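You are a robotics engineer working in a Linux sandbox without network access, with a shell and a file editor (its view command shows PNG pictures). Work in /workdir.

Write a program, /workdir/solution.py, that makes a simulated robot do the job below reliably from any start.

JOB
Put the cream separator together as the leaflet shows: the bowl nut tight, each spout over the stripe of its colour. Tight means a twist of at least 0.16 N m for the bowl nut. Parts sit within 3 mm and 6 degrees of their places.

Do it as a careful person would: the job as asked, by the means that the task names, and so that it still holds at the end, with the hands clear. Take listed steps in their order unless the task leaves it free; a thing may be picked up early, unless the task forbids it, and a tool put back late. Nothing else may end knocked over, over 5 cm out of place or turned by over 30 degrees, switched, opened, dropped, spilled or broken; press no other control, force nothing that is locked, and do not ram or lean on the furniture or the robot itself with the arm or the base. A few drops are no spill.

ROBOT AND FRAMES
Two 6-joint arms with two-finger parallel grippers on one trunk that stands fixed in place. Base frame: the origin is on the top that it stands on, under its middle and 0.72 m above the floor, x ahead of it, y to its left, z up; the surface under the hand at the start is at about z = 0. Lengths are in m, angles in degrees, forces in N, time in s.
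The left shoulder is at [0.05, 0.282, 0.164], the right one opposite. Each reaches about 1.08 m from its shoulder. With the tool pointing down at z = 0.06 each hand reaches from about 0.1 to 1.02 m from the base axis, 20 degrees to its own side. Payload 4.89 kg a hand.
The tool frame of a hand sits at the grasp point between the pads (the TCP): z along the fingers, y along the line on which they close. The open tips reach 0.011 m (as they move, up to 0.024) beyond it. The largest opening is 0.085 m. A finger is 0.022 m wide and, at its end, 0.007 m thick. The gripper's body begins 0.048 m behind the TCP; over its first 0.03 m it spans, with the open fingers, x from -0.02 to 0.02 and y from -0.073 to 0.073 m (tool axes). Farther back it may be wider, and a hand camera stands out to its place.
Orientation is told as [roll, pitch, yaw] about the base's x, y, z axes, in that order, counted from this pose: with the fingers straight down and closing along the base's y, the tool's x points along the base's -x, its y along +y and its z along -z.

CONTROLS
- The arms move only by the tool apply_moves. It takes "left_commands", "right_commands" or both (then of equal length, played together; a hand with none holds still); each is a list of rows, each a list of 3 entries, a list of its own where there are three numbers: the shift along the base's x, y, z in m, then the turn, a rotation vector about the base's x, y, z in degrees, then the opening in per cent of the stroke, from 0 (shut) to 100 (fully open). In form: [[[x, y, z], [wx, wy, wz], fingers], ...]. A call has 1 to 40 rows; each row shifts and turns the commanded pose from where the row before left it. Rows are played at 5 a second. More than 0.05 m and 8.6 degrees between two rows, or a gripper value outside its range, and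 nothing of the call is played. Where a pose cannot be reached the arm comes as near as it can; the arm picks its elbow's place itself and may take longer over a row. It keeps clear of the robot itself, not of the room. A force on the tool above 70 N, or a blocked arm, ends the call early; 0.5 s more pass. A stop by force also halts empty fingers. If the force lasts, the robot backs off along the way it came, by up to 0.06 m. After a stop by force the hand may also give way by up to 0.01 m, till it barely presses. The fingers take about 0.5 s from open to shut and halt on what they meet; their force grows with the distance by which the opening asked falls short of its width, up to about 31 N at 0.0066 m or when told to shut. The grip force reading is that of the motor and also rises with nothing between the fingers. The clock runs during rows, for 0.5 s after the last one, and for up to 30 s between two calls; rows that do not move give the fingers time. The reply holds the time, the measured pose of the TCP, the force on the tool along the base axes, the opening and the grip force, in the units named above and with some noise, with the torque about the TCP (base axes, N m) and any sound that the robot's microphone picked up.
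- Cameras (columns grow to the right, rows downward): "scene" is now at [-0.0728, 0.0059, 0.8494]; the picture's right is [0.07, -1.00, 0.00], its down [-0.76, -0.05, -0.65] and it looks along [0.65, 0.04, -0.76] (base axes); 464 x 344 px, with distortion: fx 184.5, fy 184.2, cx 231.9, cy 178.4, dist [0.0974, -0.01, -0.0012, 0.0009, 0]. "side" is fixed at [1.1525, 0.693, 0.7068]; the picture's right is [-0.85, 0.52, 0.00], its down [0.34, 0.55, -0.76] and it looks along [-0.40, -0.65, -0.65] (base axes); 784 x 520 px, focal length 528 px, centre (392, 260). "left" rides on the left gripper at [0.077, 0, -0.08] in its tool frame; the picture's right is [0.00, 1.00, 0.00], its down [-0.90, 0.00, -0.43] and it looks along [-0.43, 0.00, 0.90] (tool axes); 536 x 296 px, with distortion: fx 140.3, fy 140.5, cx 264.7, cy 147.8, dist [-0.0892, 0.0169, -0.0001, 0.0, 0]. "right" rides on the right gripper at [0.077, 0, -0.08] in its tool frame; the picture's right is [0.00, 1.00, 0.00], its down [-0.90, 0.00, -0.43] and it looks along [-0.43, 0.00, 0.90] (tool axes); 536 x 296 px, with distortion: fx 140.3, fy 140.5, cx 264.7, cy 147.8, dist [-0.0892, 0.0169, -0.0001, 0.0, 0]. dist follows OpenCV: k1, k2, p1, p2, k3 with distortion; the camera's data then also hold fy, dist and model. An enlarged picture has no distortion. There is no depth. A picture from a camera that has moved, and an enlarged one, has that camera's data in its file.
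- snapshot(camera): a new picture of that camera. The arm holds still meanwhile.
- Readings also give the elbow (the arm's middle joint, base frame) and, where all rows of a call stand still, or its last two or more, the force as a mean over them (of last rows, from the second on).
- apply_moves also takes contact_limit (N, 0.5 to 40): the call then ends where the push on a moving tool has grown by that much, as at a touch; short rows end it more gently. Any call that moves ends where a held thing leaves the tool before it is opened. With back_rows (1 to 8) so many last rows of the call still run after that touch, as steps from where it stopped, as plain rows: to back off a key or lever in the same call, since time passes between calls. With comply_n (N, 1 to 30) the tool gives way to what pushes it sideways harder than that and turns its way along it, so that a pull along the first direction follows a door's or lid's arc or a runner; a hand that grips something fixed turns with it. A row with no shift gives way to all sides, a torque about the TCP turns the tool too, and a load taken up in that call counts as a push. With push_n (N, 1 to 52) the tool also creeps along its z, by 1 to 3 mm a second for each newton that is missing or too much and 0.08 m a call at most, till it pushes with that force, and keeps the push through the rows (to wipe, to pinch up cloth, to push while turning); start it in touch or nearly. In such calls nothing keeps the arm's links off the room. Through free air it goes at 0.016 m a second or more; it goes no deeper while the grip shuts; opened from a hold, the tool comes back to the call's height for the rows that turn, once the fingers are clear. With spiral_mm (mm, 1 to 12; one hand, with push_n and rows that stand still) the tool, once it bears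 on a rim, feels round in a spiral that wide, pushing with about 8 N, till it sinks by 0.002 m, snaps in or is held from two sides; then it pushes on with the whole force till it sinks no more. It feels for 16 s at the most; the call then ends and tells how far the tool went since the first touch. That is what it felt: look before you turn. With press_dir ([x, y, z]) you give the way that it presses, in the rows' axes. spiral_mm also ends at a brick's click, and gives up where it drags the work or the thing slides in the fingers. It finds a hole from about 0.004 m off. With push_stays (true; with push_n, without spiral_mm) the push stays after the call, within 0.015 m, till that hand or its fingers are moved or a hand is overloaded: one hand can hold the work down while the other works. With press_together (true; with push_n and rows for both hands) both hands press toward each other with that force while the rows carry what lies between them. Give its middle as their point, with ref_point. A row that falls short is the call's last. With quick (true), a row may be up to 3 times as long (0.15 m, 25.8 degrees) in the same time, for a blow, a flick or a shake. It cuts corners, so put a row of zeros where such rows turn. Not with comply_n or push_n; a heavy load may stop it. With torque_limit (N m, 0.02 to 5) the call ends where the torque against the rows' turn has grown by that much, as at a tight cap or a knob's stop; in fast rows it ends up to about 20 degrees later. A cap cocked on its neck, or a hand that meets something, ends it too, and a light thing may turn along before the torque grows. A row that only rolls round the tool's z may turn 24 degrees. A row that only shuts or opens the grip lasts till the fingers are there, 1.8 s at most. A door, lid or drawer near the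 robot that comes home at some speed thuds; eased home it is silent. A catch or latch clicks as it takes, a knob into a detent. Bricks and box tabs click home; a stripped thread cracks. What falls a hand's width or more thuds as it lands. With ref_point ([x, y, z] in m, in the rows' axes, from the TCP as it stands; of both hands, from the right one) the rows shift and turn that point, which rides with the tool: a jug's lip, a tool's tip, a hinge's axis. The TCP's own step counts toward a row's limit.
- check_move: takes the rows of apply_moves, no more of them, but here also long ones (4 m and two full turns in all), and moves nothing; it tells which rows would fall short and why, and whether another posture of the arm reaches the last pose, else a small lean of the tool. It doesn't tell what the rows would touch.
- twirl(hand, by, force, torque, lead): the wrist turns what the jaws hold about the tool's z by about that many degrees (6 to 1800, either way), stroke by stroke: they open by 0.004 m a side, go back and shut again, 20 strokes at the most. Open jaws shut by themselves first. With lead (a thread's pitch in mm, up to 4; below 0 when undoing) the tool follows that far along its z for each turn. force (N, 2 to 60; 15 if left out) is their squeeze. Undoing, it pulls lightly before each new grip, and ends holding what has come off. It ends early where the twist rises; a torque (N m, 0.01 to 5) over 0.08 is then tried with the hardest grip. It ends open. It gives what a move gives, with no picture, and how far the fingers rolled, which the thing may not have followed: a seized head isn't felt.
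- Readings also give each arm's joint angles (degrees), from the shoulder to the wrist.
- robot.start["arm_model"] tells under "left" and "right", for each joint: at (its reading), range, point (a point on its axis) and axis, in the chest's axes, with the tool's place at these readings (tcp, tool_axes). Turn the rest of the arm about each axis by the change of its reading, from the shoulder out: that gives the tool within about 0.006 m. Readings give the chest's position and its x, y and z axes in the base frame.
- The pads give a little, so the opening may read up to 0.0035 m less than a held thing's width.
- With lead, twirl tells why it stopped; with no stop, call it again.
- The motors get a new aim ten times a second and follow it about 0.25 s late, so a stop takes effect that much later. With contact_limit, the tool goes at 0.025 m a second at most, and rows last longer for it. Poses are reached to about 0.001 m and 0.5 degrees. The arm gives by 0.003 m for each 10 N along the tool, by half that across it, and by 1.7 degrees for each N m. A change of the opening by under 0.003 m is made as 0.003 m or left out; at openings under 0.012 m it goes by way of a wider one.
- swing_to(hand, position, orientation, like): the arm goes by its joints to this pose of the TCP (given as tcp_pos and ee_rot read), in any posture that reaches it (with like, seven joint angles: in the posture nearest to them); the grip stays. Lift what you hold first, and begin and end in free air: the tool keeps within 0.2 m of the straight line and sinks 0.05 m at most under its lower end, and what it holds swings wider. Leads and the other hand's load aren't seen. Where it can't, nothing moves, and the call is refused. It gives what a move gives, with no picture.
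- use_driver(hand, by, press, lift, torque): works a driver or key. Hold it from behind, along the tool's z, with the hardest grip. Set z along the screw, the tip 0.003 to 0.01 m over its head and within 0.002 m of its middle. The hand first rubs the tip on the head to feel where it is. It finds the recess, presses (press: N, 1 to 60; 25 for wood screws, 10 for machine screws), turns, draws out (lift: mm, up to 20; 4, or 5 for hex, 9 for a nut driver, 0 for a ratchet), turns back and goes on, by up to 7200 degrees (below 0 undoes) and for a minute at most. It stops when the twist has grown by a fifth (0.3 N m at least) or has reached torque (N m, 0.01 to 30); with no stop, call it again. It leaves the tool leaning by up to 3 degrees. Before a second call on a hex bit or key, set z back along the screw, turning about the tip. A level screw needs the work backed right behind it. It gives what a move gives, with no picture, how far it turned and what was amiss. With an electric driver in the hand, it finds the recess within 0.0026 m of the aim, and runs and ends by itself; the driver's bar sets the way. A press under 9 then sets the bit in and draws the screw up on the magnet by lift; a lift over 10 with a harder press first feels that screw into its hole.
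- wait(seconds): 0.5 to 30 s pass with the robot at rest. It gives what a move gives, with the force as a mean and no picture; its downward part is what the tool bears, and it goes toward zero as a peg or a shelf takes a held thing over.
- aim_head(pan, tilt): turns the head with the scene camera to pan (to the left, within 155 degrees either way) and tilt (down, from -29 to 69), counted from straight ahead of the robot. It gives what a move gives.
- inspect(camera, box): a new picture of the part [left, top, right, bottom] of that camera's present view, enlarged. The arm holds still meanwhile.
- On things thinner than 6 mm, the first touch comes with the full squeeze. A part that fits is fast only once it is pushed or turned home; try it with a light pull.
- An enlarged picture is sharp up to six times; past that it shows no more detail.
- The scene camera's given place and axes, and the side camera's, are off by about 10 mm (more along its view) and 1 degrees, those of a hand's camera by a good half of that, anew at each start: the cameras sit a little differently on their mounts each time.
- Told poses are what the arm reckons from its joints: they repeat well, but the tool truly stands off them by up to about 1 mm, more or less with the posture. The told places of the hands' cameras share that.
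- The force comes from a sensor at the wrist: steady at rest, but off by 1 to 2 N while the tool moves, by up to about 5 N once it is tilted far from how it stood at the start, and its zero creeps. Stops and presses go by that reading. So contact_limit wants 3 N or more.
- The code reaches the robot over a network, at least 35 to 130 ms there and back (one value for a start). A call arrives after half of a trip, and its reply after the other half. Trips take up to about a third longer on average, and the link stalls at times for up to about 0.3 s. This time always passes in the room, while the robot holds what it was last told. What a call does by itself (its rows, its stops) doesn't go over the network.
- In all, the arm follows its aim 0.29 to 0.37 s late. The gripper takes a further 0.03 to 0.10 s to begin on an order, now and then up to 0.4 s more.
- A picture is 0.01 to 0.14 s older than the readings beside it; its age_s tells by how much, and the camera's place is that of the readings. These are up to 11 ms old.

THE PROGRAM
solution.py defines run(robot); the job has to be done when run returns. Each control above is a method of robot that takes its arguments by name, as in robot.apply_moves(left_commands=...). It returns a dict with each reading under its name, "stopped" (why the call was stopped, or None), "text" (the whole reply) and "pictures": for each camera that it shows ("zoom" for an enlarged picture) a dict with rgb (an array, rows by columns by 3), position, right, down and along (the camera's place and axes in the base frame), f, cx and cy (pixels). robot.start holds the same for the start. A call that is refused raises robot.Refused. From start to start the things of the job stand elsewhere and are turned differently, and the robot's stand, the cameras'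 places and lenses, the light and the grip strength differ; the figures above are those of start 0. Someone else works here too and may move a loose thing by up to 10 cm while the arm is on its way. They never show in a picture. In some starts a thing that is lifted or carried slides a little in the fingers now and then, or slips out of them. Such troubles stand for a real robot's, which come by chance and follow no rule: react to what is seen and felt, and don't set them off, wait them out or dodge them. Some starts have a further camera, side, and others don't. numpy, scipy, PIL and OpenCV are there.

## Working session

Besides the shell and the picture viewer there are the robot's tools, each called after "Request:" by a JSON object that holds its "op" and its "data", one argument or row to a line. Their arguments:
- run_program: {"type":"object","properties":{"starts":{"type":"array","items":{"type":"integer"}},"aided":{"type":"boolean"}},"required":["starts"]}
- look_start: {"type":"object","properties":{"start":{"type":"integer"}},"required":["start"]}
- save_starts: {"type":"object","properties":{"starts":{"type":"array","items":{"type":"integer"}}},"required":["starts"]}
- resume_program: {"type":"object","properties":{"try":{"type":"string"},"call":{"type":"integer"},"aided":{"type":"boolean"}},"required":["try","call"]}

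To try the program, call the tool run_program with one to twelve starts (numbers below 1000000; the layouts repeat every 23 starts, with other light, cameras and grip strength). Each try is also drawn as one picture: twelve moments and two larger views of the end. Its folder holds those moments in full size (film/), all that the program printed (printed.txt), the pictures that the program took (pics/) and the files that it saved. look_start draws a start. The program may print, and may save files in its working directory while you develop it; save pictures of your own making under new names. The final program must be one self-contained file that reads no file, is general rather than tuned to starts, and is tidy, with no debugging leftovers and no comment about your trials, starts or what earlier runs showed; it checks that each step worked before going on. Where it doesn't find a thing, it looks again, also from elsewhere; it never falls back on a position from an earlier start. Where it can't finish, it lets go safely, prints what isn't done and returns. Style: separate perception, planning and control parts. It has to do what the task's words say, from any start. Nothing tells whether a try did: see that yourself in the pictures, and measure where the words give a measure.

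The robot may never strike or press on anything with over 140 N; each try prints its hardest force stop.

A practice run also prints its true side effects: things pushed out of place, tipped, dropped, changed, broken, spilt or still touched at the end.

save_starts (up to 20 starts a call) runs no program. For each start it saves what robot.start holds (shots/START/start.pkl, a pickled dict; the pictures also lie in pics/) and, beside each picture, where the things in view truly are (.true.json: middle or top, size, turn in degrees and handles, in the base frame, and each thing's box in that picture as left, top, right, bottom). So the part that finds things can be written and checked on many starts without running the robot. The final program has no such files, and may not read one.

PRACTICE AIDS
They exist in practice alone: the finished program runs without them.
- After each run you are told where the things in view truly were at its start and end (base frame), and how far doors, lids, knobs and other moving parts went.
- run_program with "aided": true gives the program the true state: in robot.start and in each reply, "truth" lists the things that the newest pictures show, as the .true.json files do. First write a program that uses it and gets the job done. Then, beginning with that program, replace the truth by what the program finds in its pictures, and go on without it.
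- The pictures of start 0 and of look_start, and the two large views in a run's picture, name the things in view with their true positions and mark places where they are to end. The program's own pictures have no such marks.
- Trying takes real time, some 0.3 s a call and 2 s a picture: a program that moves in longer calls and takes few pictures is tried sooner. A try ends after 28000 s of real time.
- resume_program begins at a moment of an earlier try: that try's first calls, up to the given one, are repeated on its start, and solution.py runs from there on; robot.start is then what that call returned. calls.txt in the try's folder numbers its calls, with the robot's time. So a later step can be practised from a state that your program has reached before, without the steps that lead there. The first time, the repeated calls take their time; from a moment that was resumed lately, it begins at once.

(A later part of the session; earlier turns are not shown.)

```bash
cd /workdir && cat src/00_head.py src/10_geometry.py src/20_parts.py
```

```text
"""Puts a cream separator together with a two-armed robot."""

import heapq
from dataclasses import dataclass, field
from functools import cached_property, lru_cache
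from itertools import product

import cv2
import numpy as np
from scipy.spatial.transform import Rotation
# --------------------------------------------------------------------------- geometry

MM = 0.001
UP = np.array([0.0, 0.0, 1.0])


def unit(v):
    return v / np.linalg.norm(v, axis=-1, keepdims=True)


def turn(axis, degrees):
    return Rotation.from_euler(axis, degrees, degrees=True).as_matrix()


def spin(vector):
    """The rotation matrix of a rotation vector in radians."""
    return Rotation.from_rotvec(vector).as_matrix()


def between(a, b):
    """The shortest rotation that takes direction a to direction b."""
    return Rotation.align_vectors([b], [a])[0].as_matrix()


def angle(a, b):
    return float(np.degrees(np.arccos(np.clip(unit(a) @ unit(b), -1, 1))))


def wrap(degrees):
    return (degrees + 180) % 360 - 180


def heading(v):
    return float(np.degrees(np.arctan2(v[1], v[0])))


def level(degrees):
    """The level unit vector with that heading."""
    return np.array([np.cos(np.radians(degrees)), np.sin(np.radians(degrees)), 0.0])


def gap(a, b):
    """The distance between two points as seen from above."""
    return float(np.hypot(a[0] - b[0], a[1] - b[1]))


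class Pose:
    """A place p and the axes R (as columns) of a frame."""

    def __init__(self, p=(0, 0, 0), R=None):
        self.p = np.array(p, float)
        self.R = np.eye(3) if R is None else np.array(R, float)

    def __mul__(self, other):
        return Pose(self.p + self.R @ other.p, self.R @ other.R)

    def inverse(self):
        return Pose(-self.R.T @ self.p, self.R.T)

    def out(self, points):
        return np.asarray(points) @ self.R.T + self.p

    def into(self, points):
        return (np.asarray(points) - self.p) @ self.R

    def shifted(self, shift):
        return Pose(self.p + shift, self.R)

    def raised(self, height):
        return self.shifted(UP * height)

    @property
    def axis(self):
        return self.R[:, 2]

    @property
    def tilt(self):
        return angle(self.axis, UP)

    @property
    def yaw(self):
        return heading(self.R[:, 0])


class Lathe:
    """A turned solid. Its outline is (radius, height) in mm, counter-clockwise; a third entry 0
    marks a corner that shows no edge."""

    def __init__(self, outline):
        self.corners = np.array([c[:2] for c in outline], float) * MM
        self.sharp = np.array([len(c) == 2 and c[0] > 0 for c in outline])
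        self.sides = np.roll(self.corners, -1, axis=0) - self.corners
        self.normals = unit(self.sides)[:, ::-1] * [1, -1]
        self.real = self.corners[:, 0] + np.roll(self.corners[:, 0], -1) > 0

    @staticmethod
    def _round(rz, phi):
        rz = np.broadcast_to(rz, (len(phi), 2))
        return np.column_stack([rz[:, 0] * np.cos(phi), rz[:, 0] * np.sin(phi), rz[:, 1]])

    def edges(self, eye, spacing):
        """Points on the rims and on the outline as seen from eye, with tangents and normals."""
        found = []
        for k in np.flatnonzero(self.sharp):
            count = max(10, int(2 * np.pi * self.corners[k, 0] / spacing))
            phi = (np.arange(count) + 0.37 * k) * 2 * np.pi / count
            found.append((self._round(self.corners[k], phi), self._round((1, 0), phi + np.pi / 2),
                          self._round(unit(self.normals[k] + self.normals[k - 1]), phi)))
        for k in np.flatnonzero(self.real):
            corner, side, normal = self.corners[k], self.sides[k], self.normals[k]
            count = int(np.linalg.norm(side) / spacing)
            reach = normal[0] * np.hypot(eye[0], eye[1])
            need = normal[0] * corner[0] - normal[1] * (eye[2] - corner[1])
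            if count and abs(need) < abs(reach):
                along = corner + side * (np.arange(count)[:, None] + 0.5) / count
                for sign in (-1, 1):
                    phi = np.full(count, np.arctan2(eye[1], eye[0]) + sign * np.arccos(need / reach))
                    found.append((self._round(along, phi), self._round(unit(side), phi), self._round(normal, phi)))
        return [np.vstack(column) for column in zip(*found)] if found else [np.zeros((0, 3))] * 3

    def surface(self, spacing):
        """Points spread evenly over the surface, with their normals."""
        found = []
        for k in np.flatnonzero(self.real):
            rows = max(1, round(np.linalg.norm(self.sides[k]) / spacing))
            for row in range(rows):
                rz = self.corners[k] + self.sides[k] * (row + 0.5) / rows
                count = max(4, int(2 * np.pi * rz[0] / spacing))
                phi = (np.arange(count) + 0.37 * row) * 2 * np.pi / count
                found.append((self._round(rz, phi), self._round(self.normals[k], phi)))
        return [np.vstack(column) for column in zip(*found)]

    def hides(self, points, eye):
        """Whether the solid lies between each point and the eye."""
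        ray = eye - points
        (r0, z0), (dr, dz) = self.corners[self.real].T, self.sides[self.real].T
        dz = np.where(np.abs(dz) < 1e-6, 1e-6, dz)
        share0, share1 = (points[:, 2:] - z0) / dz, ray[:, 2:] / dz
        wide0, wide1 = r0 + dr * share0, dr * share1
        a = (ray[:, :2] ** 2).sum(1, keepdims=True) - wide1 ** 2
        b = (ray[:, :2] * points[:, :2]).sum(1, keepdims=True) - wide0 * wide1
        c = (points[:, :2] ** 2).sum(1, keepdims=True) - wide0 ** 2
        hidden = np.zeros(len(points), bool)
        with np.errstate(invalid="ignore", divide="ignore"):
            root = np.sqrt(b * b - a * c)
            for t in ((-b - root) / a, (-b + root) / a):
                share = share0 + t * share1
                hidden |= ((t > 0) & (t < 1) & (share >= 0) & (share <= 1)).any(1)
        return hidden

    def distance(self, points):
        """How far the points lie outside the solid; below 0 within it."""
        rz = np.column_stack([np.hypot(points[:, 0], points[:, 1]), points[:, 2]])[:, None] - self.corners
        share = np.clip((rz * self.sides).sum(2) / (self.sides ** 2).sum(1), 0, 1)
        far = np.linalg.norm(rz - share[..., None] * self.sides, axis=2)[:, self.real].min(1)
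        dr, dz = self.sides.T
        crossed = ((rz[..., 1] > 0) != (rz[..., 1] > dz)) & ((rz[..., 0] * dz - rz[..., 1] * dr) * dz < 0)
        return np.where(crossed.sum(1) % 2, -far, far)


class Block:
    """A box between two corners, given in m."""

    def __init__(self, low, high):
        self.low, self.high = np.array(low, float), np.array(high, float)

    def _grid(self, spacing):
        """Points all over the box, and for each the faces that it lies on (-1, 0 or 1 along each axis)."""
        counts = np.ceil((self.high - self.low) / spacing).astype(int)
        index = np.indices(counts + 1).reshape(3, -1).T
        return self.low + (self.high - self.low) * index / counts, (index == counts) * 1.0 - (index == 0)

    def edges(self, eye, spacing):
        points, faces = self._grid(spacing)
        on = np.abs(faces).sum(1) == 2
        return points[on], 1 - np.abs(faces[on]), unit(faces[on])

    def surface(self, spacing):
        points, faces = self._grid(spacing)
        on = faces.any(1)
        return points[on], unit(faces[on])

    def hides(self, points, eye):
        ray = eye - points
        t = (np.array([self.low, self.high])[:, None] - points) / np.where(ray == 0, 1e-9, ray)
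        enter, leave = t.min(0).max(1), t.max(0).min(1)
        return (enter < leave) & (leave > 0) & (enter < 1)

    def distance(self, points):
        beyond = np.maximum(self.low - points, points - self.high)
        return np.linalg.norm(np.maximum(beyond, 0), axis=1) + np.minimum(beyond.max(1), 0)


class Shape:
    """A rigid body made of solids, each given alone or as (solid, its pose in the body)."""

    def __init__(self, *pieces, spacing=0.004):
        self.pieces = [piece if isinstance(piece, tuple) else (piece, Pose()) for piece in pieces]
        skins = [(place, *solid.surface(spacing)) for solid, place in self.pieces]
        self.skin = np.vstack([place.out(points) for place, points, _ in skins])
        self.normals = np.vstack([normals @ place.R.T for place, _, normals in skins])
        self.bounds = Block(self.skin.min(0) - spacing / 2, self.skin.max(0) + spacing / 2)
        self.middle = (self.bounds.low + self.bounds.high) / 2
        self.radius = np.linalg.norm(self.skin - self.middle, axis=1).max() + spacing

    def distance(self, points):
        return np.min([solid.distance(place.into(points)) for solid, place in self.pieces], axis=0)
# --------------------------------------------------------------------------- models: the gripper and the parts

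STROKE = 0.0853


def finger_reach(width):
    """How far the finger tips stand out beyond the TCP at an opening."""
    return float(min(0.0241, np.sqrt(0.05715 ** 2 - (width / 2 - 0.0052) ** 2) - 0.0321))


def finger_blocks(width, grown=0.0):
    """Boxes in the tool frame that cover the fingers and the palm; the two pads come first."""
    tip, half = finger_reach(width), width / 2
    one = [((-0.011, half, tip - 0.038), (0.011, half + 0.0075, tip)),
           ((-0.009, half + 0.002, tip - 0.04), (0.009, half + 0.014, tip - 0.013)),
           ((-0.02, half, tip - 0.055), (0.02, half + 0.033, tip - 0.037)),
           ((-0.02, min(half, 0.014), -0.095), (0.02, min(half + 0.055, 0.074), tip - 0.052))]
    boxes = [box for lo, hi in one for box in ((lo, hi), ((lo[0], -hi[1], lo[2]), (hi[0], -lo[1], hi[2])))]
    boxes.append(((-0.022, -0.045, -0.08), (0.022, 0.045, -0.048)))
    return [Block(np.array(lo) - grown, np.array(hi) + grown) for lo, hi in boxes]


HOUSING = [Block((-0.034, -0.034, -0.125), (0.034, 0.034, -0.082)),
           Block((0.064, -0.018, -0.12), (0.102, 0.018, -0.078)),
           Block((0.034, -0.01, -0.132), (0.07, 0.01, -0.105)),
           Block((-0.058, -0.022, -0.125), (-0.034, 0.022, -0.073))]


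def spout(height):
    """The outlet tube of a spout; it points along the part's x."""
    return Lathe([(0, 0), (9.4, 0, 0), (9.4, 70), (6.4, 70), (6.4, 60, 0), (0, 60)]), Pose(
        (0.0475, 0, height * MM), turn("y", 90))


def post(radius, height):
    return Lathe([(0, 0), (radius, 0), (radius, height), (0, height)])


BASE = Shape(Lathe([(0, 0), (70, 0), (70, 10), (62.3, 13.8, 0), (62, 58, 0), (57.5, 66.5, 0), (54, 70.2),
                    (44.4, 70.2, 0), (44.4, 73, 0), (42, 76.3), (4.5, 76.3, 0), (4.5, 85.7, 0), (2.5, 89.7, 0),
                    (0, 90.5)]))
FOOT = Shape(Lathe([(0, 0), (15, 0, 0), (15, 10, 0), (36, 11), (36, 15.6), (29, 15.6, 0), (29, 17.7), (27, 19.7),
                    (5.8, 19.7, 0), (5.8, 80.7), (6, 93, 0), (5, 96), (0, 96)]))
RING = Shape(Lathe([(30, 0), (35.5, 0), (35.5, 4.8), (30, 4.8)]), spacing=0.003)
DISTRIBUTOR = Shape(Lathe([(6.5, 0, 0), (26, 0), (26, 2), (16.3, 15), (11, 15, 0), (11, 52, 0), (9, 58), (6.5, 58)]))
DISC = Shape(Lathe([(11.6, 16.5), (11.6, 14.5, 0), (26, 0, 0), (29, 0), (29, 2), (16.5, 16.5)]))
TOP_CONE = Shape(Lathe([(26, 0, 0), (29, 0), (29, 2), (16.5, 16.5), (14.8, 16.5, 0), (14.8, 27), (11.6, 27),
                        (11.6, 14.5, 0)]))
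HOOD = Shape(Lathe([(33, 0, 0), (35.5, 0), (35.5, 34.5), (19.5, 51.5), (19.5, 62.7), (18.5, 63.7), (6.8, 63.7),
                    (6.8, 60, 0), (17, 60, 0), (17, 50, 0), (33, 33, 0)]))
NUT = Shape(Lathe([(6.3, 0), (14.7, 0), (14.7, 13.2), (6.3, 13.2)]), spacing=0.003)
MILK_SPOUT = Shape(Lathe([(44.7, 0, 0), (48.6, 0), (48.6, 86.3), (44.7, 86.3), (44.7, 64, 0), (40, 64, 0), (24.3, 83),
                          (24.3, 80, 0), (40, 61, 0), (44.7, 61, 0)]), spout(73))
CREAM_SPOUT = Shape(Lathe([(44, 0, 0), (44, 6.4, 0), (48.6, 6.4), (48.6, 34), (44.9, 34), (44.9, 10, 0), (38, 10, 0),
                           (20, 21), (20, 18, 0), (38, 7, 0), (41, 7, 0), (41, 0, 0)]), spout(20))
CHAMBER = Shape(Lathe([(0, 0), (44, 0, 0), (44, 6.6, 0), (48.5, 6.6), (48.5, 44.6), (44.8, 44.6), (44.8, 10.6), (0, 10.6)]))
FLOAT = Shape(Lathe([(0, 0), (39, 0), (39, 10.7), (8, 13.4), (8, 26.5), (5.9, 28.4), (0, 28.4)]))
TANK = Shape(Lathe([(0, 0), (44, 0, 0), (44, 7, 0), (52, 7, 0), (75, 25, 0), (88, 45, 0), (92.1, 80.5), (88.8, 80.5),
                    (85, 47, 0), (72, 27, 0), (48.5, 10.3), (11.8, 10.3, 0), (11.8, 32.5), (8, 32.5), (5.6, 28, 0),
                    (5.6, 10.2, 0), (0, 10.2)]), spacing=0.005)
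STOPPER = Shape(Lathe([(0, 0), (3, 0), (5, 6, 0), (5, 60, 0), (7.5, 60), (11, 64, 0), (11, 80, 0), (8.5, 83), (0, 83)]),
                spacing=0.003)
HOLDER = Shape(Lathe([(5.9, 0, 0), (24, 0), (24, 28.2), (5.9, 28.2)]))
PEG = Shape(post(13, 28))
RAILS = Shape(Block((-0.042, -0.025, 0), (0.042, -0.016, 0.012)), Block((-0.042, 0.016, 0), (0.042, 0.025, 0.012)))
LEAFLET = Shape(Block((-0.003, -0.211, 0), (0, 0.211, 0.3)), spacing=0.012)
```

```bash
cd /workdir && cat src/30_vision.py src/50_arm.py
```

```text
# --------------------------------------------------------------------------- perception: pictures and fits

def sample(image, uv):
    """The image's values at the pixels uv (any leading shape)."""
    flat = uv.reshape(-1, 2).astype(np.float32)
    count, columns = len(flat), 4096
    if count > columns:
        flat = np.pad(flat, ((0, -count % columns), (0, 0))).reshape(-1, columns, 2)
    else:
        flat = np.pad(flat, ((0, 1), (0, 0)))[None]
    values = cv2.remap(image, flat, None, cv2.INTER_LINEAR, borderMode=cv2.BORDER_CONSTANT)
    return values.reshape(-1, *image.shape[2:])[:count].reshape(uv.shape[:-1] + image.shape[2:])


class View:
    """An undistorted picture with its camera, and the hand that carries the camera."""

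    def __init__(self, picture, mount=None, tool=None, width=0.085):
        self.rgb = np.asarray(picture["rgb"])[..., :3].astype(np.float32)
        axes = np.column_stack([picture["right"], picture["down"], picture["along"]])
        self.told = Pose(picture["position"], Rotation.from_matrix(axes).as_matrix())
        self.f, self.centre = picture["f"], np.array([picture["cx"], picture["cy"]]) - 0.5
        self.size = np.array(self.rgb.shape[1::-1])
        self.camera = self.told * (mount or Pose())
        self.tool, self.width = tool, width
        self._slopes, self._fields = None, {}

    def project(self, points):
        q = self.camera.into(points)
        return q[..., :2] / np.maximum(q[..., 2:], 1e-3) * self.f + self.centre

    def pixel_size(self, point):
        return max(self.camera.into(point)[2], 0.02) / self.f

    def shows(self, points, margin=3):
        """Whether the points lie in the picture and are not behind the fingers."""
        uv = self.project(points)
        shown = ((uv >= margin) & (uv < self.size - margin)).all(1) & (self.camera.into(points)[:, 2] > 0.02)
        if self.tool is not None and shown.any():
            column, row = uv[shown].astype(int).T
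            eye, inside = self.tool.into(self.camera.p), self.tool.into(points[shown])
            doubtful = np.flatnonzero(self.finger_mask[row, column])
            hidden = np.zeros(len(inside), bool)
            for block in finger_blocks(self.width, 0.0015) if len(doubtful) else ():
                hidden[doubtful] |= block.hides(inside[doubtful], eye)
            shown[shown] = ~hidden
        return shown

    @cached_property
    def finger_mask(self):
        mask = np.zeros(self.rgb.shape[:2], np.uint8)
        for block in finger_blocks(self.width, 0.0015):
            outline = np.clip(self.project(self.tool.out(block.surface(1.0)[0])), -1e4, 1e4)
            cv2.fillConvexPoly(mask, cv2.convexHull(outline.astype(np.int32)), 1)
        return mask > 0

    @property
    def slopes(self):
        """Slopes of brightness and of two colour differences, along columns and along rows."""
        if self._slopes is None:
            log = np.log(self.rgb + 12)
            grey = cv2.GaussianBlur(log.mean(2), (0, 0), 0.8)
            hues = cv2.GaussianBlur(np.diff(log, axis=2), (0, 0), 1.1) * 1.5
            planes = np.dstack([grey, hues])
            self._slopes = [cv2.Scharr(planes, cv2.CV_32F, *way, scale=1 / 32) for way in ((1, 0), (0, 1))]
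            strength = np.sqrt(sum((s ** 2).sum(2) for s in self._slopes))
            self.noise = max(0.004, float(np.percentile(strength[::3, ::3], 35)))
        return self._slopes

    def field(self, blur):
        """How clearly an edge runs through each pixel, as cosine and sine of twice its normal's angle."""
        blur = max(0.5, round(blur * 2) / 2)
        if blur not in self._fields:
            gx, gy = self.slopes
            xx, yy, xy = (gx * gx).sum(2), (gy * gy).sum(2), (gx * gy).sum(2)
            raw = np.dstack([xx - yy, 2 * xy]) / (xx + yy + (4 * self.noise) ** 2)[..., None]
            self._fields[blur] = cv2.GaussianBlur(raw, (0, 0), blur)
        return self._fields[blur]

    def normals(self, points, tangents):
        along = unit(self.project(points + tangents * 1e-4) - self.project(points) + 1e-12)
        return along[:, ::-1] * [1, -1]

    def visible(self, points, normals, solids):
        """Whether the points can be seen past the solids, given as (shape, pose)."""
        seen = self.shows(points)
        lifted = points + normals * 0.00008
        for shape, pose in solids:
            for solid, place in shape.pieces:
                if seen.any():
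                    frame = pose * place
                    seen[seen] = ~solid.hides(frame.into(lifted[seen]), frame.into(self.camera.p))
        return seen

    def edges(self, shape, pose, spacing, others=()):
        """The points and tangents of the edges of a shape that this picture should show."""
        found = []
        for solid, place in shape.pieces:
            frame = pose * place
            points, tangents, normals = solid.edges(frame.into(self.camera.p), spacing)
            found.append((frame.out(points), tangents @ frame.R.T, normals @ frame.R.T))
        points, tangents, normals = (np.vstack(column) for column in zip(*found))
        seen = self.visible(points, normals, [(shape, pose), *others])
        return points[seen], tangents[seen]

    def colours(self, shape, pose, others=()):
        """The colours of the picture where it should show the shape's surface."""
        points, normals = pose.out(shape.skin), shape.normals @ pose.R.T
        facing = (unit(self.camera.p - points) * normals).sum(1) > 0.3
        points, normals = points[facing], normals[facing]
        return sample(self.rgb, self.project(points[self.visible(points, normals, [(shape, pose), *others])]))

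    def agreement(self, points, tangents, blur, shifts=np.zeros((1, 3))):
        """For each shift and each edge point, how clearly the picture has that edge there (-1 to 1)."""
        n = self.normals(points, tangents)
        doubled = np.column_stack([n[:, 0] ** 2 - n[:, 1] ** 2, 2 * n[:, 0] * n[:, 1]]).astype(np.float32)
        q = self.camera.into(points).astype(np.float32)[None] + (shifts @ self.camera.R).astype(np.float32)[:, None]
        uv = q[..., :2] * (self.f / np.maximum(q[..., 2:], 1e-3)) + self.centre.astype(np.float32)
        return np.einsum("knc,nc->kn", sample(self.field(blur), uv), doubled)

    def offsets(self, points, tangents, span):
        """For each edge point the distance in pixels to the picture's edge within span, how sure that
        is, and the change of that distance with the point's place."""
        uv, n = self.project(points), self.normals(points, tangents)
        steps = np.arange(-span, span + 0.01, 0.5)
        line = uv[:, None] + steps[:, None] * n[:, None]
        strip = line[:, :, None] + np.array([-1.5, 0, 1.5])[:, None] * (n[:, ::-1] * [1, -1])[:, None, None]
        gx, gy = (sample(s, strip).mean(2) for s in self.slopes)
        nx, ny = n[:, 0, None, None], n[:, 1, None, None]
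        across = np.linalg.norm(gx * nx + gy * ny, axis=2)
        aslant = np.linalg.norm(gx * ny - gy * nx, axis=2)[:, 1:-1]
        left, middle, right = across[:, :-2], across[:, 1:-1], across[:, 2:]
        sure = middle ** 2 / (middle ** 2 + (3 * self.noise) ** 2)
        sure *= (middle >= left) & (middle > right) & (aslant < 0.6 * middle)
        best = np.argmax(sure * middle ** 0.25 * np.exp(-(steps[1:-1] / span) ** 2), axis=1)
        left, middle, right, sure = (a[np.arange(len(best)), best] for a in (left, middle, right, sure))
        offset = steps[1:-1][best] + 0.25 * (left - right) / np.minimum(left - 2 * middle + right, -1e-9)
        q = self.camera.into(points)
        slope = np.column_stack([n, -(n * q[:, :2]).sum(1) / q[:, 2]]) * self.f / q[:, 2:]
        return np.where(sure > 0, offset, 0), sure, slope @ self.camera.R.T
# --------------------------------------------------------------------------- planning: the arms

DOWN = np.diag([-1.0, 1.0, -1.0])


def tool_axes(yaw, pitch=0.0, roll=0.0):
    """The axes of a tool that points down. A pitch above 0 leans the fingers away from the camera."""
    return turn("z", yaw) @ spin(np.radians([roll, -pitch, 0])) @ DOWN


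def tool_angles(R):
    """The yaw, pitch and roll that tool_axes takes to these axes."""
    _, _, z, w = Rotation.from_matrix(R @ DOWN).as_quat()
    yaw = wrap(2 * np.degrees(np.arctan2(z, w)))
    lean = Rotation.from_matrix(turn("z", -yaw) @ R @ DOWN).as_rotvec(degrees=True)
    return np.array([yaw, -lean[1], lean[0]])


class Arm:
    """The kinematics of one arm with its elbow up, measured off the robot's own model."""

    def __init__(self, model, chest):
        point, axis = np.array(model["point"]) + chest, np.array(model["axis"])
        self.root, side = point[0], axis[1]
        centre = point[5] + axis[5] * ((point[6] - point[5]) @ axis[5])
        flat = point - np.outer((point - self.root) @ side, side)
        self.upper, self.fore = np.linalg.norm(flat[3] - flat[1]), np.linalg.norm(flat[4] - flat[3])
        self.upper_offset, self.fore_offset, self.offset = (np.array([point[1], point[3], centre]) - self.root) @ side
        self.wrist = np.linalg.norm(centre - point[5])
        self.hand = np.linalg.norm(np.array(model["tcp"]) + chest - centre)
        self.roll_range = model["range"][6][1]

    def bearing(self, tool):
        """The heading of the arm's plane with the tool at that pose."""
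        centre = tool.p - tool.axis * self.hand - self.root
        return heading(centre) - np.degrees(np.arcsin(np.clip(self.offset / np.hypot(*centre[:2]), -1, 1)))

    def posture(self, tool):
        """The links as (one end, other end, radius), the wrist's roll and the reach that is left."""
        bearing = self.bearing(tool)
        out, side = level(bearing), level(bearing + 90)
        centre = tool.p - tool.axis * self.hand
        across = np.cross(tool.axis, side)
        forward = unit(across)
        wrist = centre - forward * self.wrist
        target = wrist - side * self.offset - self.root
        span = np.linalg.norm(target)
        spare = self.upper + self.fore - span if np.linalg.norm(across) > 0.4 and span > 0.3 else -1.0
        opening = np.arccos(np.clip((self.upper ** 2 + span ** 2 - self.fore ** 2) / (2 * self.upper * span), -1, 1))
        rise = np.arctan2(target[2], target @ out) + opening
        elbow = self.root + self.upper * (out * np.cos(rise) + UP * np.sin(rise))
        inner = side * np.sign(self.offset)
        links = [(self.root + side * self.upper_offset, elbow + side * self.upper_offset, 0.056),
                 (elbow + side * self.upper_offset + inner * 0.02, elbow, 0.062),
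                 (elbow + side * self.fore_offset, self.root + target + side * self.fore_offset, 0.045),
                 (self.root + target - inner * 0.02, wrist, 0.047),
                 (wrist - forward * 0.02, centre, 0.047),
                 (centre - tool.axis * 0.02, tool.p - tool.axis * 0.125, 0.047)]
        roll = np.degrees(np.arctan2(-tool.R[:, 1] @ forward, tool.R[:, 1] @ np.cross(forward, tool.axis)))
        return links, roll, spare

    def reaches(self, tool, spare=0.006):
        _, roll, left = self.posture(tool)
        return left > spare and abs(roll) < self.roll_range - 4

    def glide(self, a, b, shift=0.045, swing=8.0):
        """Tool poses after a up to b, turning the way round that the wrist's range allows."""
        ends = np.array([tool_angles(a.R), tool_angles(b.R)])
        for angles, tool in zip(ends, (a, b)):
            straight = self.bearing(tool) + self.posture(tool)[1]
            angles[0] = straight + wrap(angles[0] - straight)
        turning = np.linalg.norm(ends[1] - ends[0])
        count = max(1, int(np.ceil(max(np.linalg.norm(b.p - a.p) / shift, turning / swing) - 1e-9)))
        return [Pose(a.p + (b.p - a.p) * s, tool_axes(*(ends[0] + (ends[1] - ends[0]) * s)))
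                for s in np.arange(1, count + 1) / count]
```

```bash
cd /workdir && cat src/55_room.py src/70_hand.py dev/load.py dev/exp.py solution.py
```

```text
# --------------------------------------------------------------------------- planning: free space

TRANSIT, CLOSE = 0.014, 0.002


@lru_cache(maxsize=None)
def gripper_points(millimetres):
    """Points on the gripper at an opening, each with the room that it needs beyond that of the pads."""
    blocks = finger_blocks(millimetres * MM) + HOUSING
    skins = [block.surface(0.005 if k < 4 else 0.009)[0] for k, block in enumerate(blocks)]
    needs = [np.full(len(skin), 0.0 if k < 4 else 0.002 if k < 9 else 0.005) for k, skin in enumerate(skins)]
    return np.vstack(skins), np.concatenate(needs)


def link_balls(links):
    """Balls, as centres and radii, that fill an arm's links."""
    chains = [np.linspace(a, b, int(np.linalg.norm(b - a) / 0.025) + 2) for a, b, _ in links]
    return np.vstack(chains), np.concatenate([np.full(len(chain), link[2]) for chain, link in zip(chains, links)])


class Room:
    """What one arm has to keep clear of: solids as (shape, pose), the table top and the other arm."""

    def __init__(self, arm, solids, floor=0.0, other=None):
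        self.arm, self.solids, self.floor = arm, solids, floor
        self.other = other and link_balls(other)

    def _clearance(self, points, needs, enough):
        least = min(enough, (points[:, 2] - needs).min() - self.floor)
        low, high = points.min(0) - needs.max() - enough, points.max(0) + needs.max() + enough
        for shape, pose in self.solids:
            middle = pose.out(shape.middle)
            if (middle > low - shape.radius).all() and (middle < high + shape.radius).all():
                inside = pose.into(points)
                reach = (needs + least)[:, None]
                near = ((inside > shape.bounds.low - reach) & (inside < shape.bounds.high + reach)).all(1)
                if near.any():
                    least = min(least, (shape.distance(inside[near]) - needs[near]).min())
            if least < 0:
                break
        return least

    def clearance(self, tool, width, load=None, enough=0.02):
        """The least free space round the arm, and round the points that it carries; -1 out of reach."""
        links, roll, spare = self.arm.posture(tool)
        if spare < 0.008 or abs(roll) > self.arm.roll_range - 4:
            return -1.0
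        centres, radii = link_balls(links)
        if self.other is not None:
            apart = np.linalg.norm(centres[:, None] - self.other[0], axis=2) - radii[:, None] - self.other[1]
            enough = min(enough, apart.min())
        points, needs = gripper_points(round(width / MM))
        if load is not None:
            points, needs = np.vstack([points, load]), np.pad(needs, (0, len(load)))
        least = self._clearance(tool.out(points), needs, enough)
        return least if least < 0 else self._clearance(centres, radii + 0.004, least)

    def passable(self, a, b, width, load=None, margin=TRANSIT):
        """Whether the straight way between two poses is free; its start is taken for granted."""
        path = self.arm.glide(a, b, 0.02 if margin >= TRANSIT else 0.008, 10.0)
        return all(self.clearance(tool, width, load, margin) >= margin for tool in path[::-1][::4] + path)

    def hover(self, tool, width, load=None, least=0.025, way=UP):
        """The nearest pose on a straight way off a pose from which the hand can travel, or None."""
        for far in np.arange(0.008, 0.2, 0.008):
            there = tool.shifted(way * far)
            if self.clearance(there, width, None, CLOSE) < CLOSE:
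                return None
            if far >= least and self.clearance(there, width, load, TRANSIT) >= TRANSIT:
                return there
        return None

    def route(self, a, b, width, load=None):
        """The corners of a short free way from a to b, or None."""
        nodes = [b, a] + [end.raised(rise) for end in (a, b) for rise in (0.04, 0.09, 0.15, 0.23)]
        halfway = self.arm.glide(a, b)
        for tool, pull, height in product((a, halfway[len(halfway) // 2], b), (0.08, 0.2), (0.2, 0.3, 0.42)):
            nodes.append(Pose(tool.p * [1, 1, 0] - level(self.arm.bearing(tool)) * pull + UP * height, tool.R))
        free = [True, True] + [self.clearance(node, width, load, TRANSIT) >= TRANSIT for node in nodes[2:]]
        nodes = [node for node, ok in zip(nodes, free) if ok]
        queue, came = [(0.0, 0.0, 1, 1)], {}
        while queue:
            _, cost, k, last = heapq.heappop(queue)
            if k in came or (k != last and not self.passable(nodes[last], nodes[k], width, load)):
                continue
            came[k] = last
            if k == 0:
                corners = []
                while k != 1:
                    corners, k = [nodes[k], *corners], came[k]
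                return corners
            for j in set(range(len(nodes))) - set(came):
                further = cost + np.linalg.norm(nodes[j].p - nodes[k].p) + 0.05
                heapq.heappush(queue, (further + np.linalg.norm(nodes[j].p - b.p), further, j, k))
        return None

    def vantage(self, camera, target, distance, yaw, leans=(0, 12, 24, 36)):
        """A free pose of the open hand from which its camera looks down on the target, or None."""
        outward = level(heading(target - self.arm.root) + 90)
        for lean in leans:
            R = spin(-outward * np.radians(lean)) @ tool_axes(yaw)
            tool = Pose(target - R @ (turn("y", -15) @ UP * distance + camera.p), R)
            if self.clearance(tool, STROKE, None, TRANSIT) >= TRANSIT:
                return tool
        return None
# --------------------------------------------------------------------------- control: one hand


class Hand:
    """One arm's gripper and camera. It keeps track of the pose and the opening that were ordered."""

    def __init__(self, robot, side, readings):
        self.robot, self.side, self.readings = robot, side, readings
        self.arm = Arm(readings["arm_model"][side], np.array(readings["chest position"]))
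        self.aim, self.opening = self.pose, STROKE
        self.lens = robot.snapshot(camera=side)["pictures"][side]
        self.told_camera = self.pose.inverse() * View(self.lens).told
        self.mount = Pose()

    def reading(self, name):
        return np.array(self.readings[f"{self.side}_{name}"])

    @property
    def pose(self):
        turned = Rotation.from_euler("xyz", self.reading("ee_rot"), degrees=True).as_matrix()
        return Pose(self.reading("tcp_pos"), turned @ DOWN)

    @property
    def width(self):
        return float(self.reading("gripper_width"))

    @property
    def force(self):
        return self.reading("contact_force")

    def call(self, control, **arguments):
        reply = getattr(self.robot, control)(**arguments)
        self.readings.update(reply)
        return reply

    def play(self, path, opening=None, rest=0, **options):
        """Moves through the poses of a path, one to a row. Returns why it stopped short, or None."""
        if opening is not None:
            self.opening = min(max(opening, 0.0), STROKE)
        poses = [self.aim, *path]
        poses += poses[-1:] * rest
        rows = [[(b.p - a.p).tolist(), Rotation.from_matrix(b.R @ a.R.T).as_rotvec(degrees=True).tolist(),
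                 100 * self.opening / STROKE] for a, b in zip(poses, poses[1:])]
        for first in range(0, len(rows), 40):
            reply = self.call("apply_moves", **{f"{self.side}_commands": rows[first:first + 40]}, **options)
            if reply["stopped"] or "out of reach" in reply["text"]:
                self.aim = self.pose
                return reply["stopped"] or "out of reach"
        self.aim = self.pose if "push_n" in options or "comply_n" in options else poses[-1]
        return None

    def go(self, *goals, step=0.045, **options):
        """Moves in straight lines from goal to goal."""
        path = [self.aim]
        for goal in goals:
            path += self.arm.glide(path[-1], goal, step)
        return self.play(path[1:], **options)

    def fingers(self, opening):
        """Moves the fingers alone and returns the opening that they reach."""
        self.play([], opening, rest=1)
        return self.width

    def picture(self, points):
        """An enlarged picture of the part of the camera's view that holds the points, or None."""
        q = (self.pose * self.told_camera * self.mount).into(points)
        q = q[q[:, 2] > 0.02]
        if not len(q):
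            return None
        flat, (k1, k2) = q[:, :2] / q[:, 2:], self.lens.get("dist", (0, 0))[:2]
        square = np.minimum((flat ** 2).sum(1, keepdims=True), 5)
        uv = flat * (1 + k1 * square + k2 * square ** 2) * self.lens["f"] + [self.lens["cx"], self.lens["cy"]]
        size = np.shape(self.lens["rgb"])[1::-1]
        low, high = np.clip(uv.min(0) - 2, 0, size), np.clip(uv.max(0) + 3, 0, size)
        if (high - low).min() < 10:
            return None
        reply = self.robot.inspect(camera=self.side, box=[int(x) for x in (*low, *high)])
        return View(reply["pictures"]["zoom"], self.mount, self.pose, self.width)
import glob,pickle,sys
for _f in sorted(glob.glob('/workdir/src/*.py')): exec(compile(open(_f).read(),_f,'exec'))
"experiment harness on top of src"
exec(open('/workdir/dev/load.py').read())
import cv2
A=np.array
def drum(c,rad,hgt):
    a=np.linspace(0,2*np.pi,16); return np.vstack([np.c_[rad*np.cos(a),rad*np.sin(a),a*0+z] for z in(-hgt,hgt)])+c
class Loud:
    def __init__(s,robot): s.r=robot; s.start=robot.start; s.Refused=robot.Refused; s.seen=set(); s.truth={}; s.n=0
    def __getattr__(s,name):
        def f(**k):
            r=getattr(s.r,name)(**k); s.n+=1
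            for l in r['text'].split('\n'):
                if name not in('inspect','snapshot') and not l.startswith(('left_','right_','time','chest','head','left joints','right joints','stops so','hardest')): print('  >',l[:200].replace("the commanded pose now lies on the row's line, as far along as the tool got",''))
            for t in r.get('truth') or []: s.truth[t['name']]=t
            return r
        return f
class X:
    def __init__(s,robot,start=0):
        s.robot=Loud(robot); rd=dict(pickle.load(open(f'/workdir/shots/{start}/start.pkl','rb'))); s.sidecam=rd['pictures']['side']; rd.update(robot.wait(seconds=.5)); s.rd=rd
        s.L,s.R=Hand(s.robot,'left',rd),Hand(s.robot,'right',rd); s.log=[]
        for h in (s.L,s.R): h.opening=STROKE if h.width>.084 else (h.width if h.reading('grasp_force')<8 else 0)
        if start==0:
            m=pickle.load(open('/workdir/tmp/mm0.pkl','rb'))
            for h in (s.L,s.R): h.mount=Pose(**m[h.side])
    def show(s,h,tag=''):
        print(tag,f"t {s.rd['time']} n {s.robot.n} p",h.reading('tcp_pos'),'rot',np.round(tool_angles(h.pose.R),1),'F',h.force,'M',h.reading('moment'),'w',h.width,'gf',h.reading('grasp_force'))
    def look(s,h,c,rad,tag='',hgt=None):
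        v=h.picture(drum(A(c),rad,rad if hgt is None else hgt))
        if v is not None: s.keep(v,tag,h.side)
        return v
    def keep(s,v,tag,side):
        s.log.append(dict(tag=tag,hand=side,tcp=v.tool and (v.tool.p,v.tool.R),w=v.width,pic=dict(rgb=v.rgb.astype(np.uint8),position=v.told.p,right=v.told.R[:,0],down=v.told.R[:,1],along=v.told.R[:,2],f=v.f,cx=v.centre[0]+.5,cy=v.centre[1]+.5),
            tools={h.side:(h.pose.p,h.pose.R,h.width) for h in (s.L,s.R)}))
    def side(s,c,rad,tag=''):
        L=s.sidecam; Rc=np.column_stack([L['right'],L['down'],L['along']]); q=(A(c)-L['position'])@Rc
        uv=q[:2]/q[2]*L['f']+[L['cx'],L['cy']]; m=rad/q[2]*L['f']+10
        z=s.robot.inspect(camera='side',box=[int(max(0,uv[0]-m)),int(max(0,uv[1]-m)),int(min(784,uv[0]+m)),int(min(520,uv[1]+m))])
        s.keep(View(z['pictures']['zoom']),tag,'side')
    def tr(s,*names):
        for n in names:
            t=s.robot.truth.get(n)
            if t: print('   truth',n,t['centre'],'tilt',t['tilt'],'yaw',t['yaw'],'z',t['foot_top_z'],t['size'])
    def save(s): pickle.dump(s.log,open('log.pkl','wb'))
def gripat(c,zc,yaw,pitch,depth,off=(0,0,0),w=.03):
    "tool whose pad point `depth` behind the tips (on the tool axis) is at c+zc+off"
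    R=tool_axes(yaw,pitch); return Pose(A(c)+UP*zc+off-R[:,2]*(finger_reach(w)-depth),R)
exec(open('/workdir/dev/exp.py').read())
def run(robot):
    x=X(robot); h=x.R; l=x.L; B=A([.7214,-.0107,0])
    def st(t):
        x.side(B+UP*.15,.07,'nut'); T=x.robot.truth
        print(t,'yaw',round(tool_angles(h.pose.R)[0],1),'z',h.pose.p[2],'F',h.force,'Mz',h.reading('moment')[2],'L',l.force,l.reading('moment'),[T[n]['yaw'] for n in('bowl nut','bowl hood','bowl foot')])
    z=h.pose.p[2]-.0008; h.fingers(.038); h.go(Pose([B[0],B[1],z],tool_axes(120)))
    g=gripat(B,.125,-30,80,.008,w=.071); back=g.shifted(-g.axis*.07)
    l.go(back.raised(.12),back,opening=STROKE); l.go(g,step=.01,contact_limit=5); x.show(l,'at'); l.fingers(0); x.show(l,'hold')
    h.fingers(0); st('grip'); y=120
    for k in range(14):
        y-=12; h.go(Pose([B[0],B[1],z],tool_axes(y)),rest=2); st(k)
        if abs(h.reading('moment')[2])>.3: break
    h.fingers(.04); st('open'); l.fingers(STROKE); l.go(back,back.raised(.12),step=.03); h.go(h.aim.raised(.05),Pose((.65,-.35,.35),tool_axes(0))); st('end')
    h=l; c=A([.571,.088,.015]); d=level(-18)
    for p,yw in (((.58,.09,.09),0),((.58,.1,.09),-90),((.56,.1,.09),90)):
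        h.go(Pose(A(p)+UP*.05,tool_axes(yw)),Pose(p,tool_axes(yw)),rest=1); x.look(h,c,.045,'stopper',.01)
    k=c+d*.030+UP*.005
    g=gripat(k,0,-18,0,.006,w=.022); h.go(g.raised(.05),opening=.04); h.go(g,step=.008,contact_limit=4); h.fingers(0); x.show(h,'knob'); h.go(g.raised(.05),rest=1); x.look(h,c+UP*.05,.045,'stopper',.01); x.tr('tap stopper')
    S=A([.53,.15,.012]); g=gripat(S,0,100,0,.006,w=.022); h.go(g.raised(.06)); h.go(g.raised(-.004),step=.004,contact_limit=3); h.fingers(.04); h.go(g.raised(.04),rest=4); x.look(h,S,.06,'stopper',.01); x.tr('tap stopper')
    t=x.robot.truth['tap stopper']; hd=100+wrap(2*(t['yaw']-90-100))/2; k=A(t['centre'])+level(hd)*.031; k[2]=.0135; print('heading',hd,k)
    # body leans toward the knob end, camera on the upper side
    g=gripat(k,0,hd,-45,.006,w=.022); h.go(g.raised(.06),g.raised(.02),rest=1); x.look(h,t['centre'],.05,'stopper',.01); h.go(g,step=.005,contact_limit=4); h.fingers(0); x.show(h,'knob')
    h.go(g.raised(.12),step=.03,rest=1); x.look(h,A(t['centre'])+UP*.12,.05,'stopper',.01); x.tr('tap stopper')
    T=A([.6811,.3403,0]); g=gripat(T,.18,0,40,.006,w=.022); h.go(g,rest=2); x.look(h,T+UP*.13,.03,'stopper',.06); x.side(T+UP*.12,.07,'stopper'); x.tr('tap stopper')
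    t=x.robot.truth['tap stopper']; e=(T-t['centre'])*[1,1,0]; g=g.shifted(e); h.go(g.raised(-.05),step=.02,rest=1); x.look(h,T+UP*.08,.03,'stopper',.06); x.side(T+UP*.08,.07,'stopper'); x.tr('tap stopper')
    h.go(g.raised(-.11),step=.003,contact_limit=4); x.show(h,'in'); x.look(h,T+UP*.06,.03,'stopper',.04); x.side(T+UP*.08,.07,'stopper'); x.tr('tap stopper')
    h.fingers(.04); h.go(h.aim.shifted(-g.axis*.04),rest=2); x.look(h,T+UP*.06,.03,'stopper',.04); x.side(T+UP*.06,.07,'stopper'); x.tr('tap stopper','milk tank')
    x.save()
```

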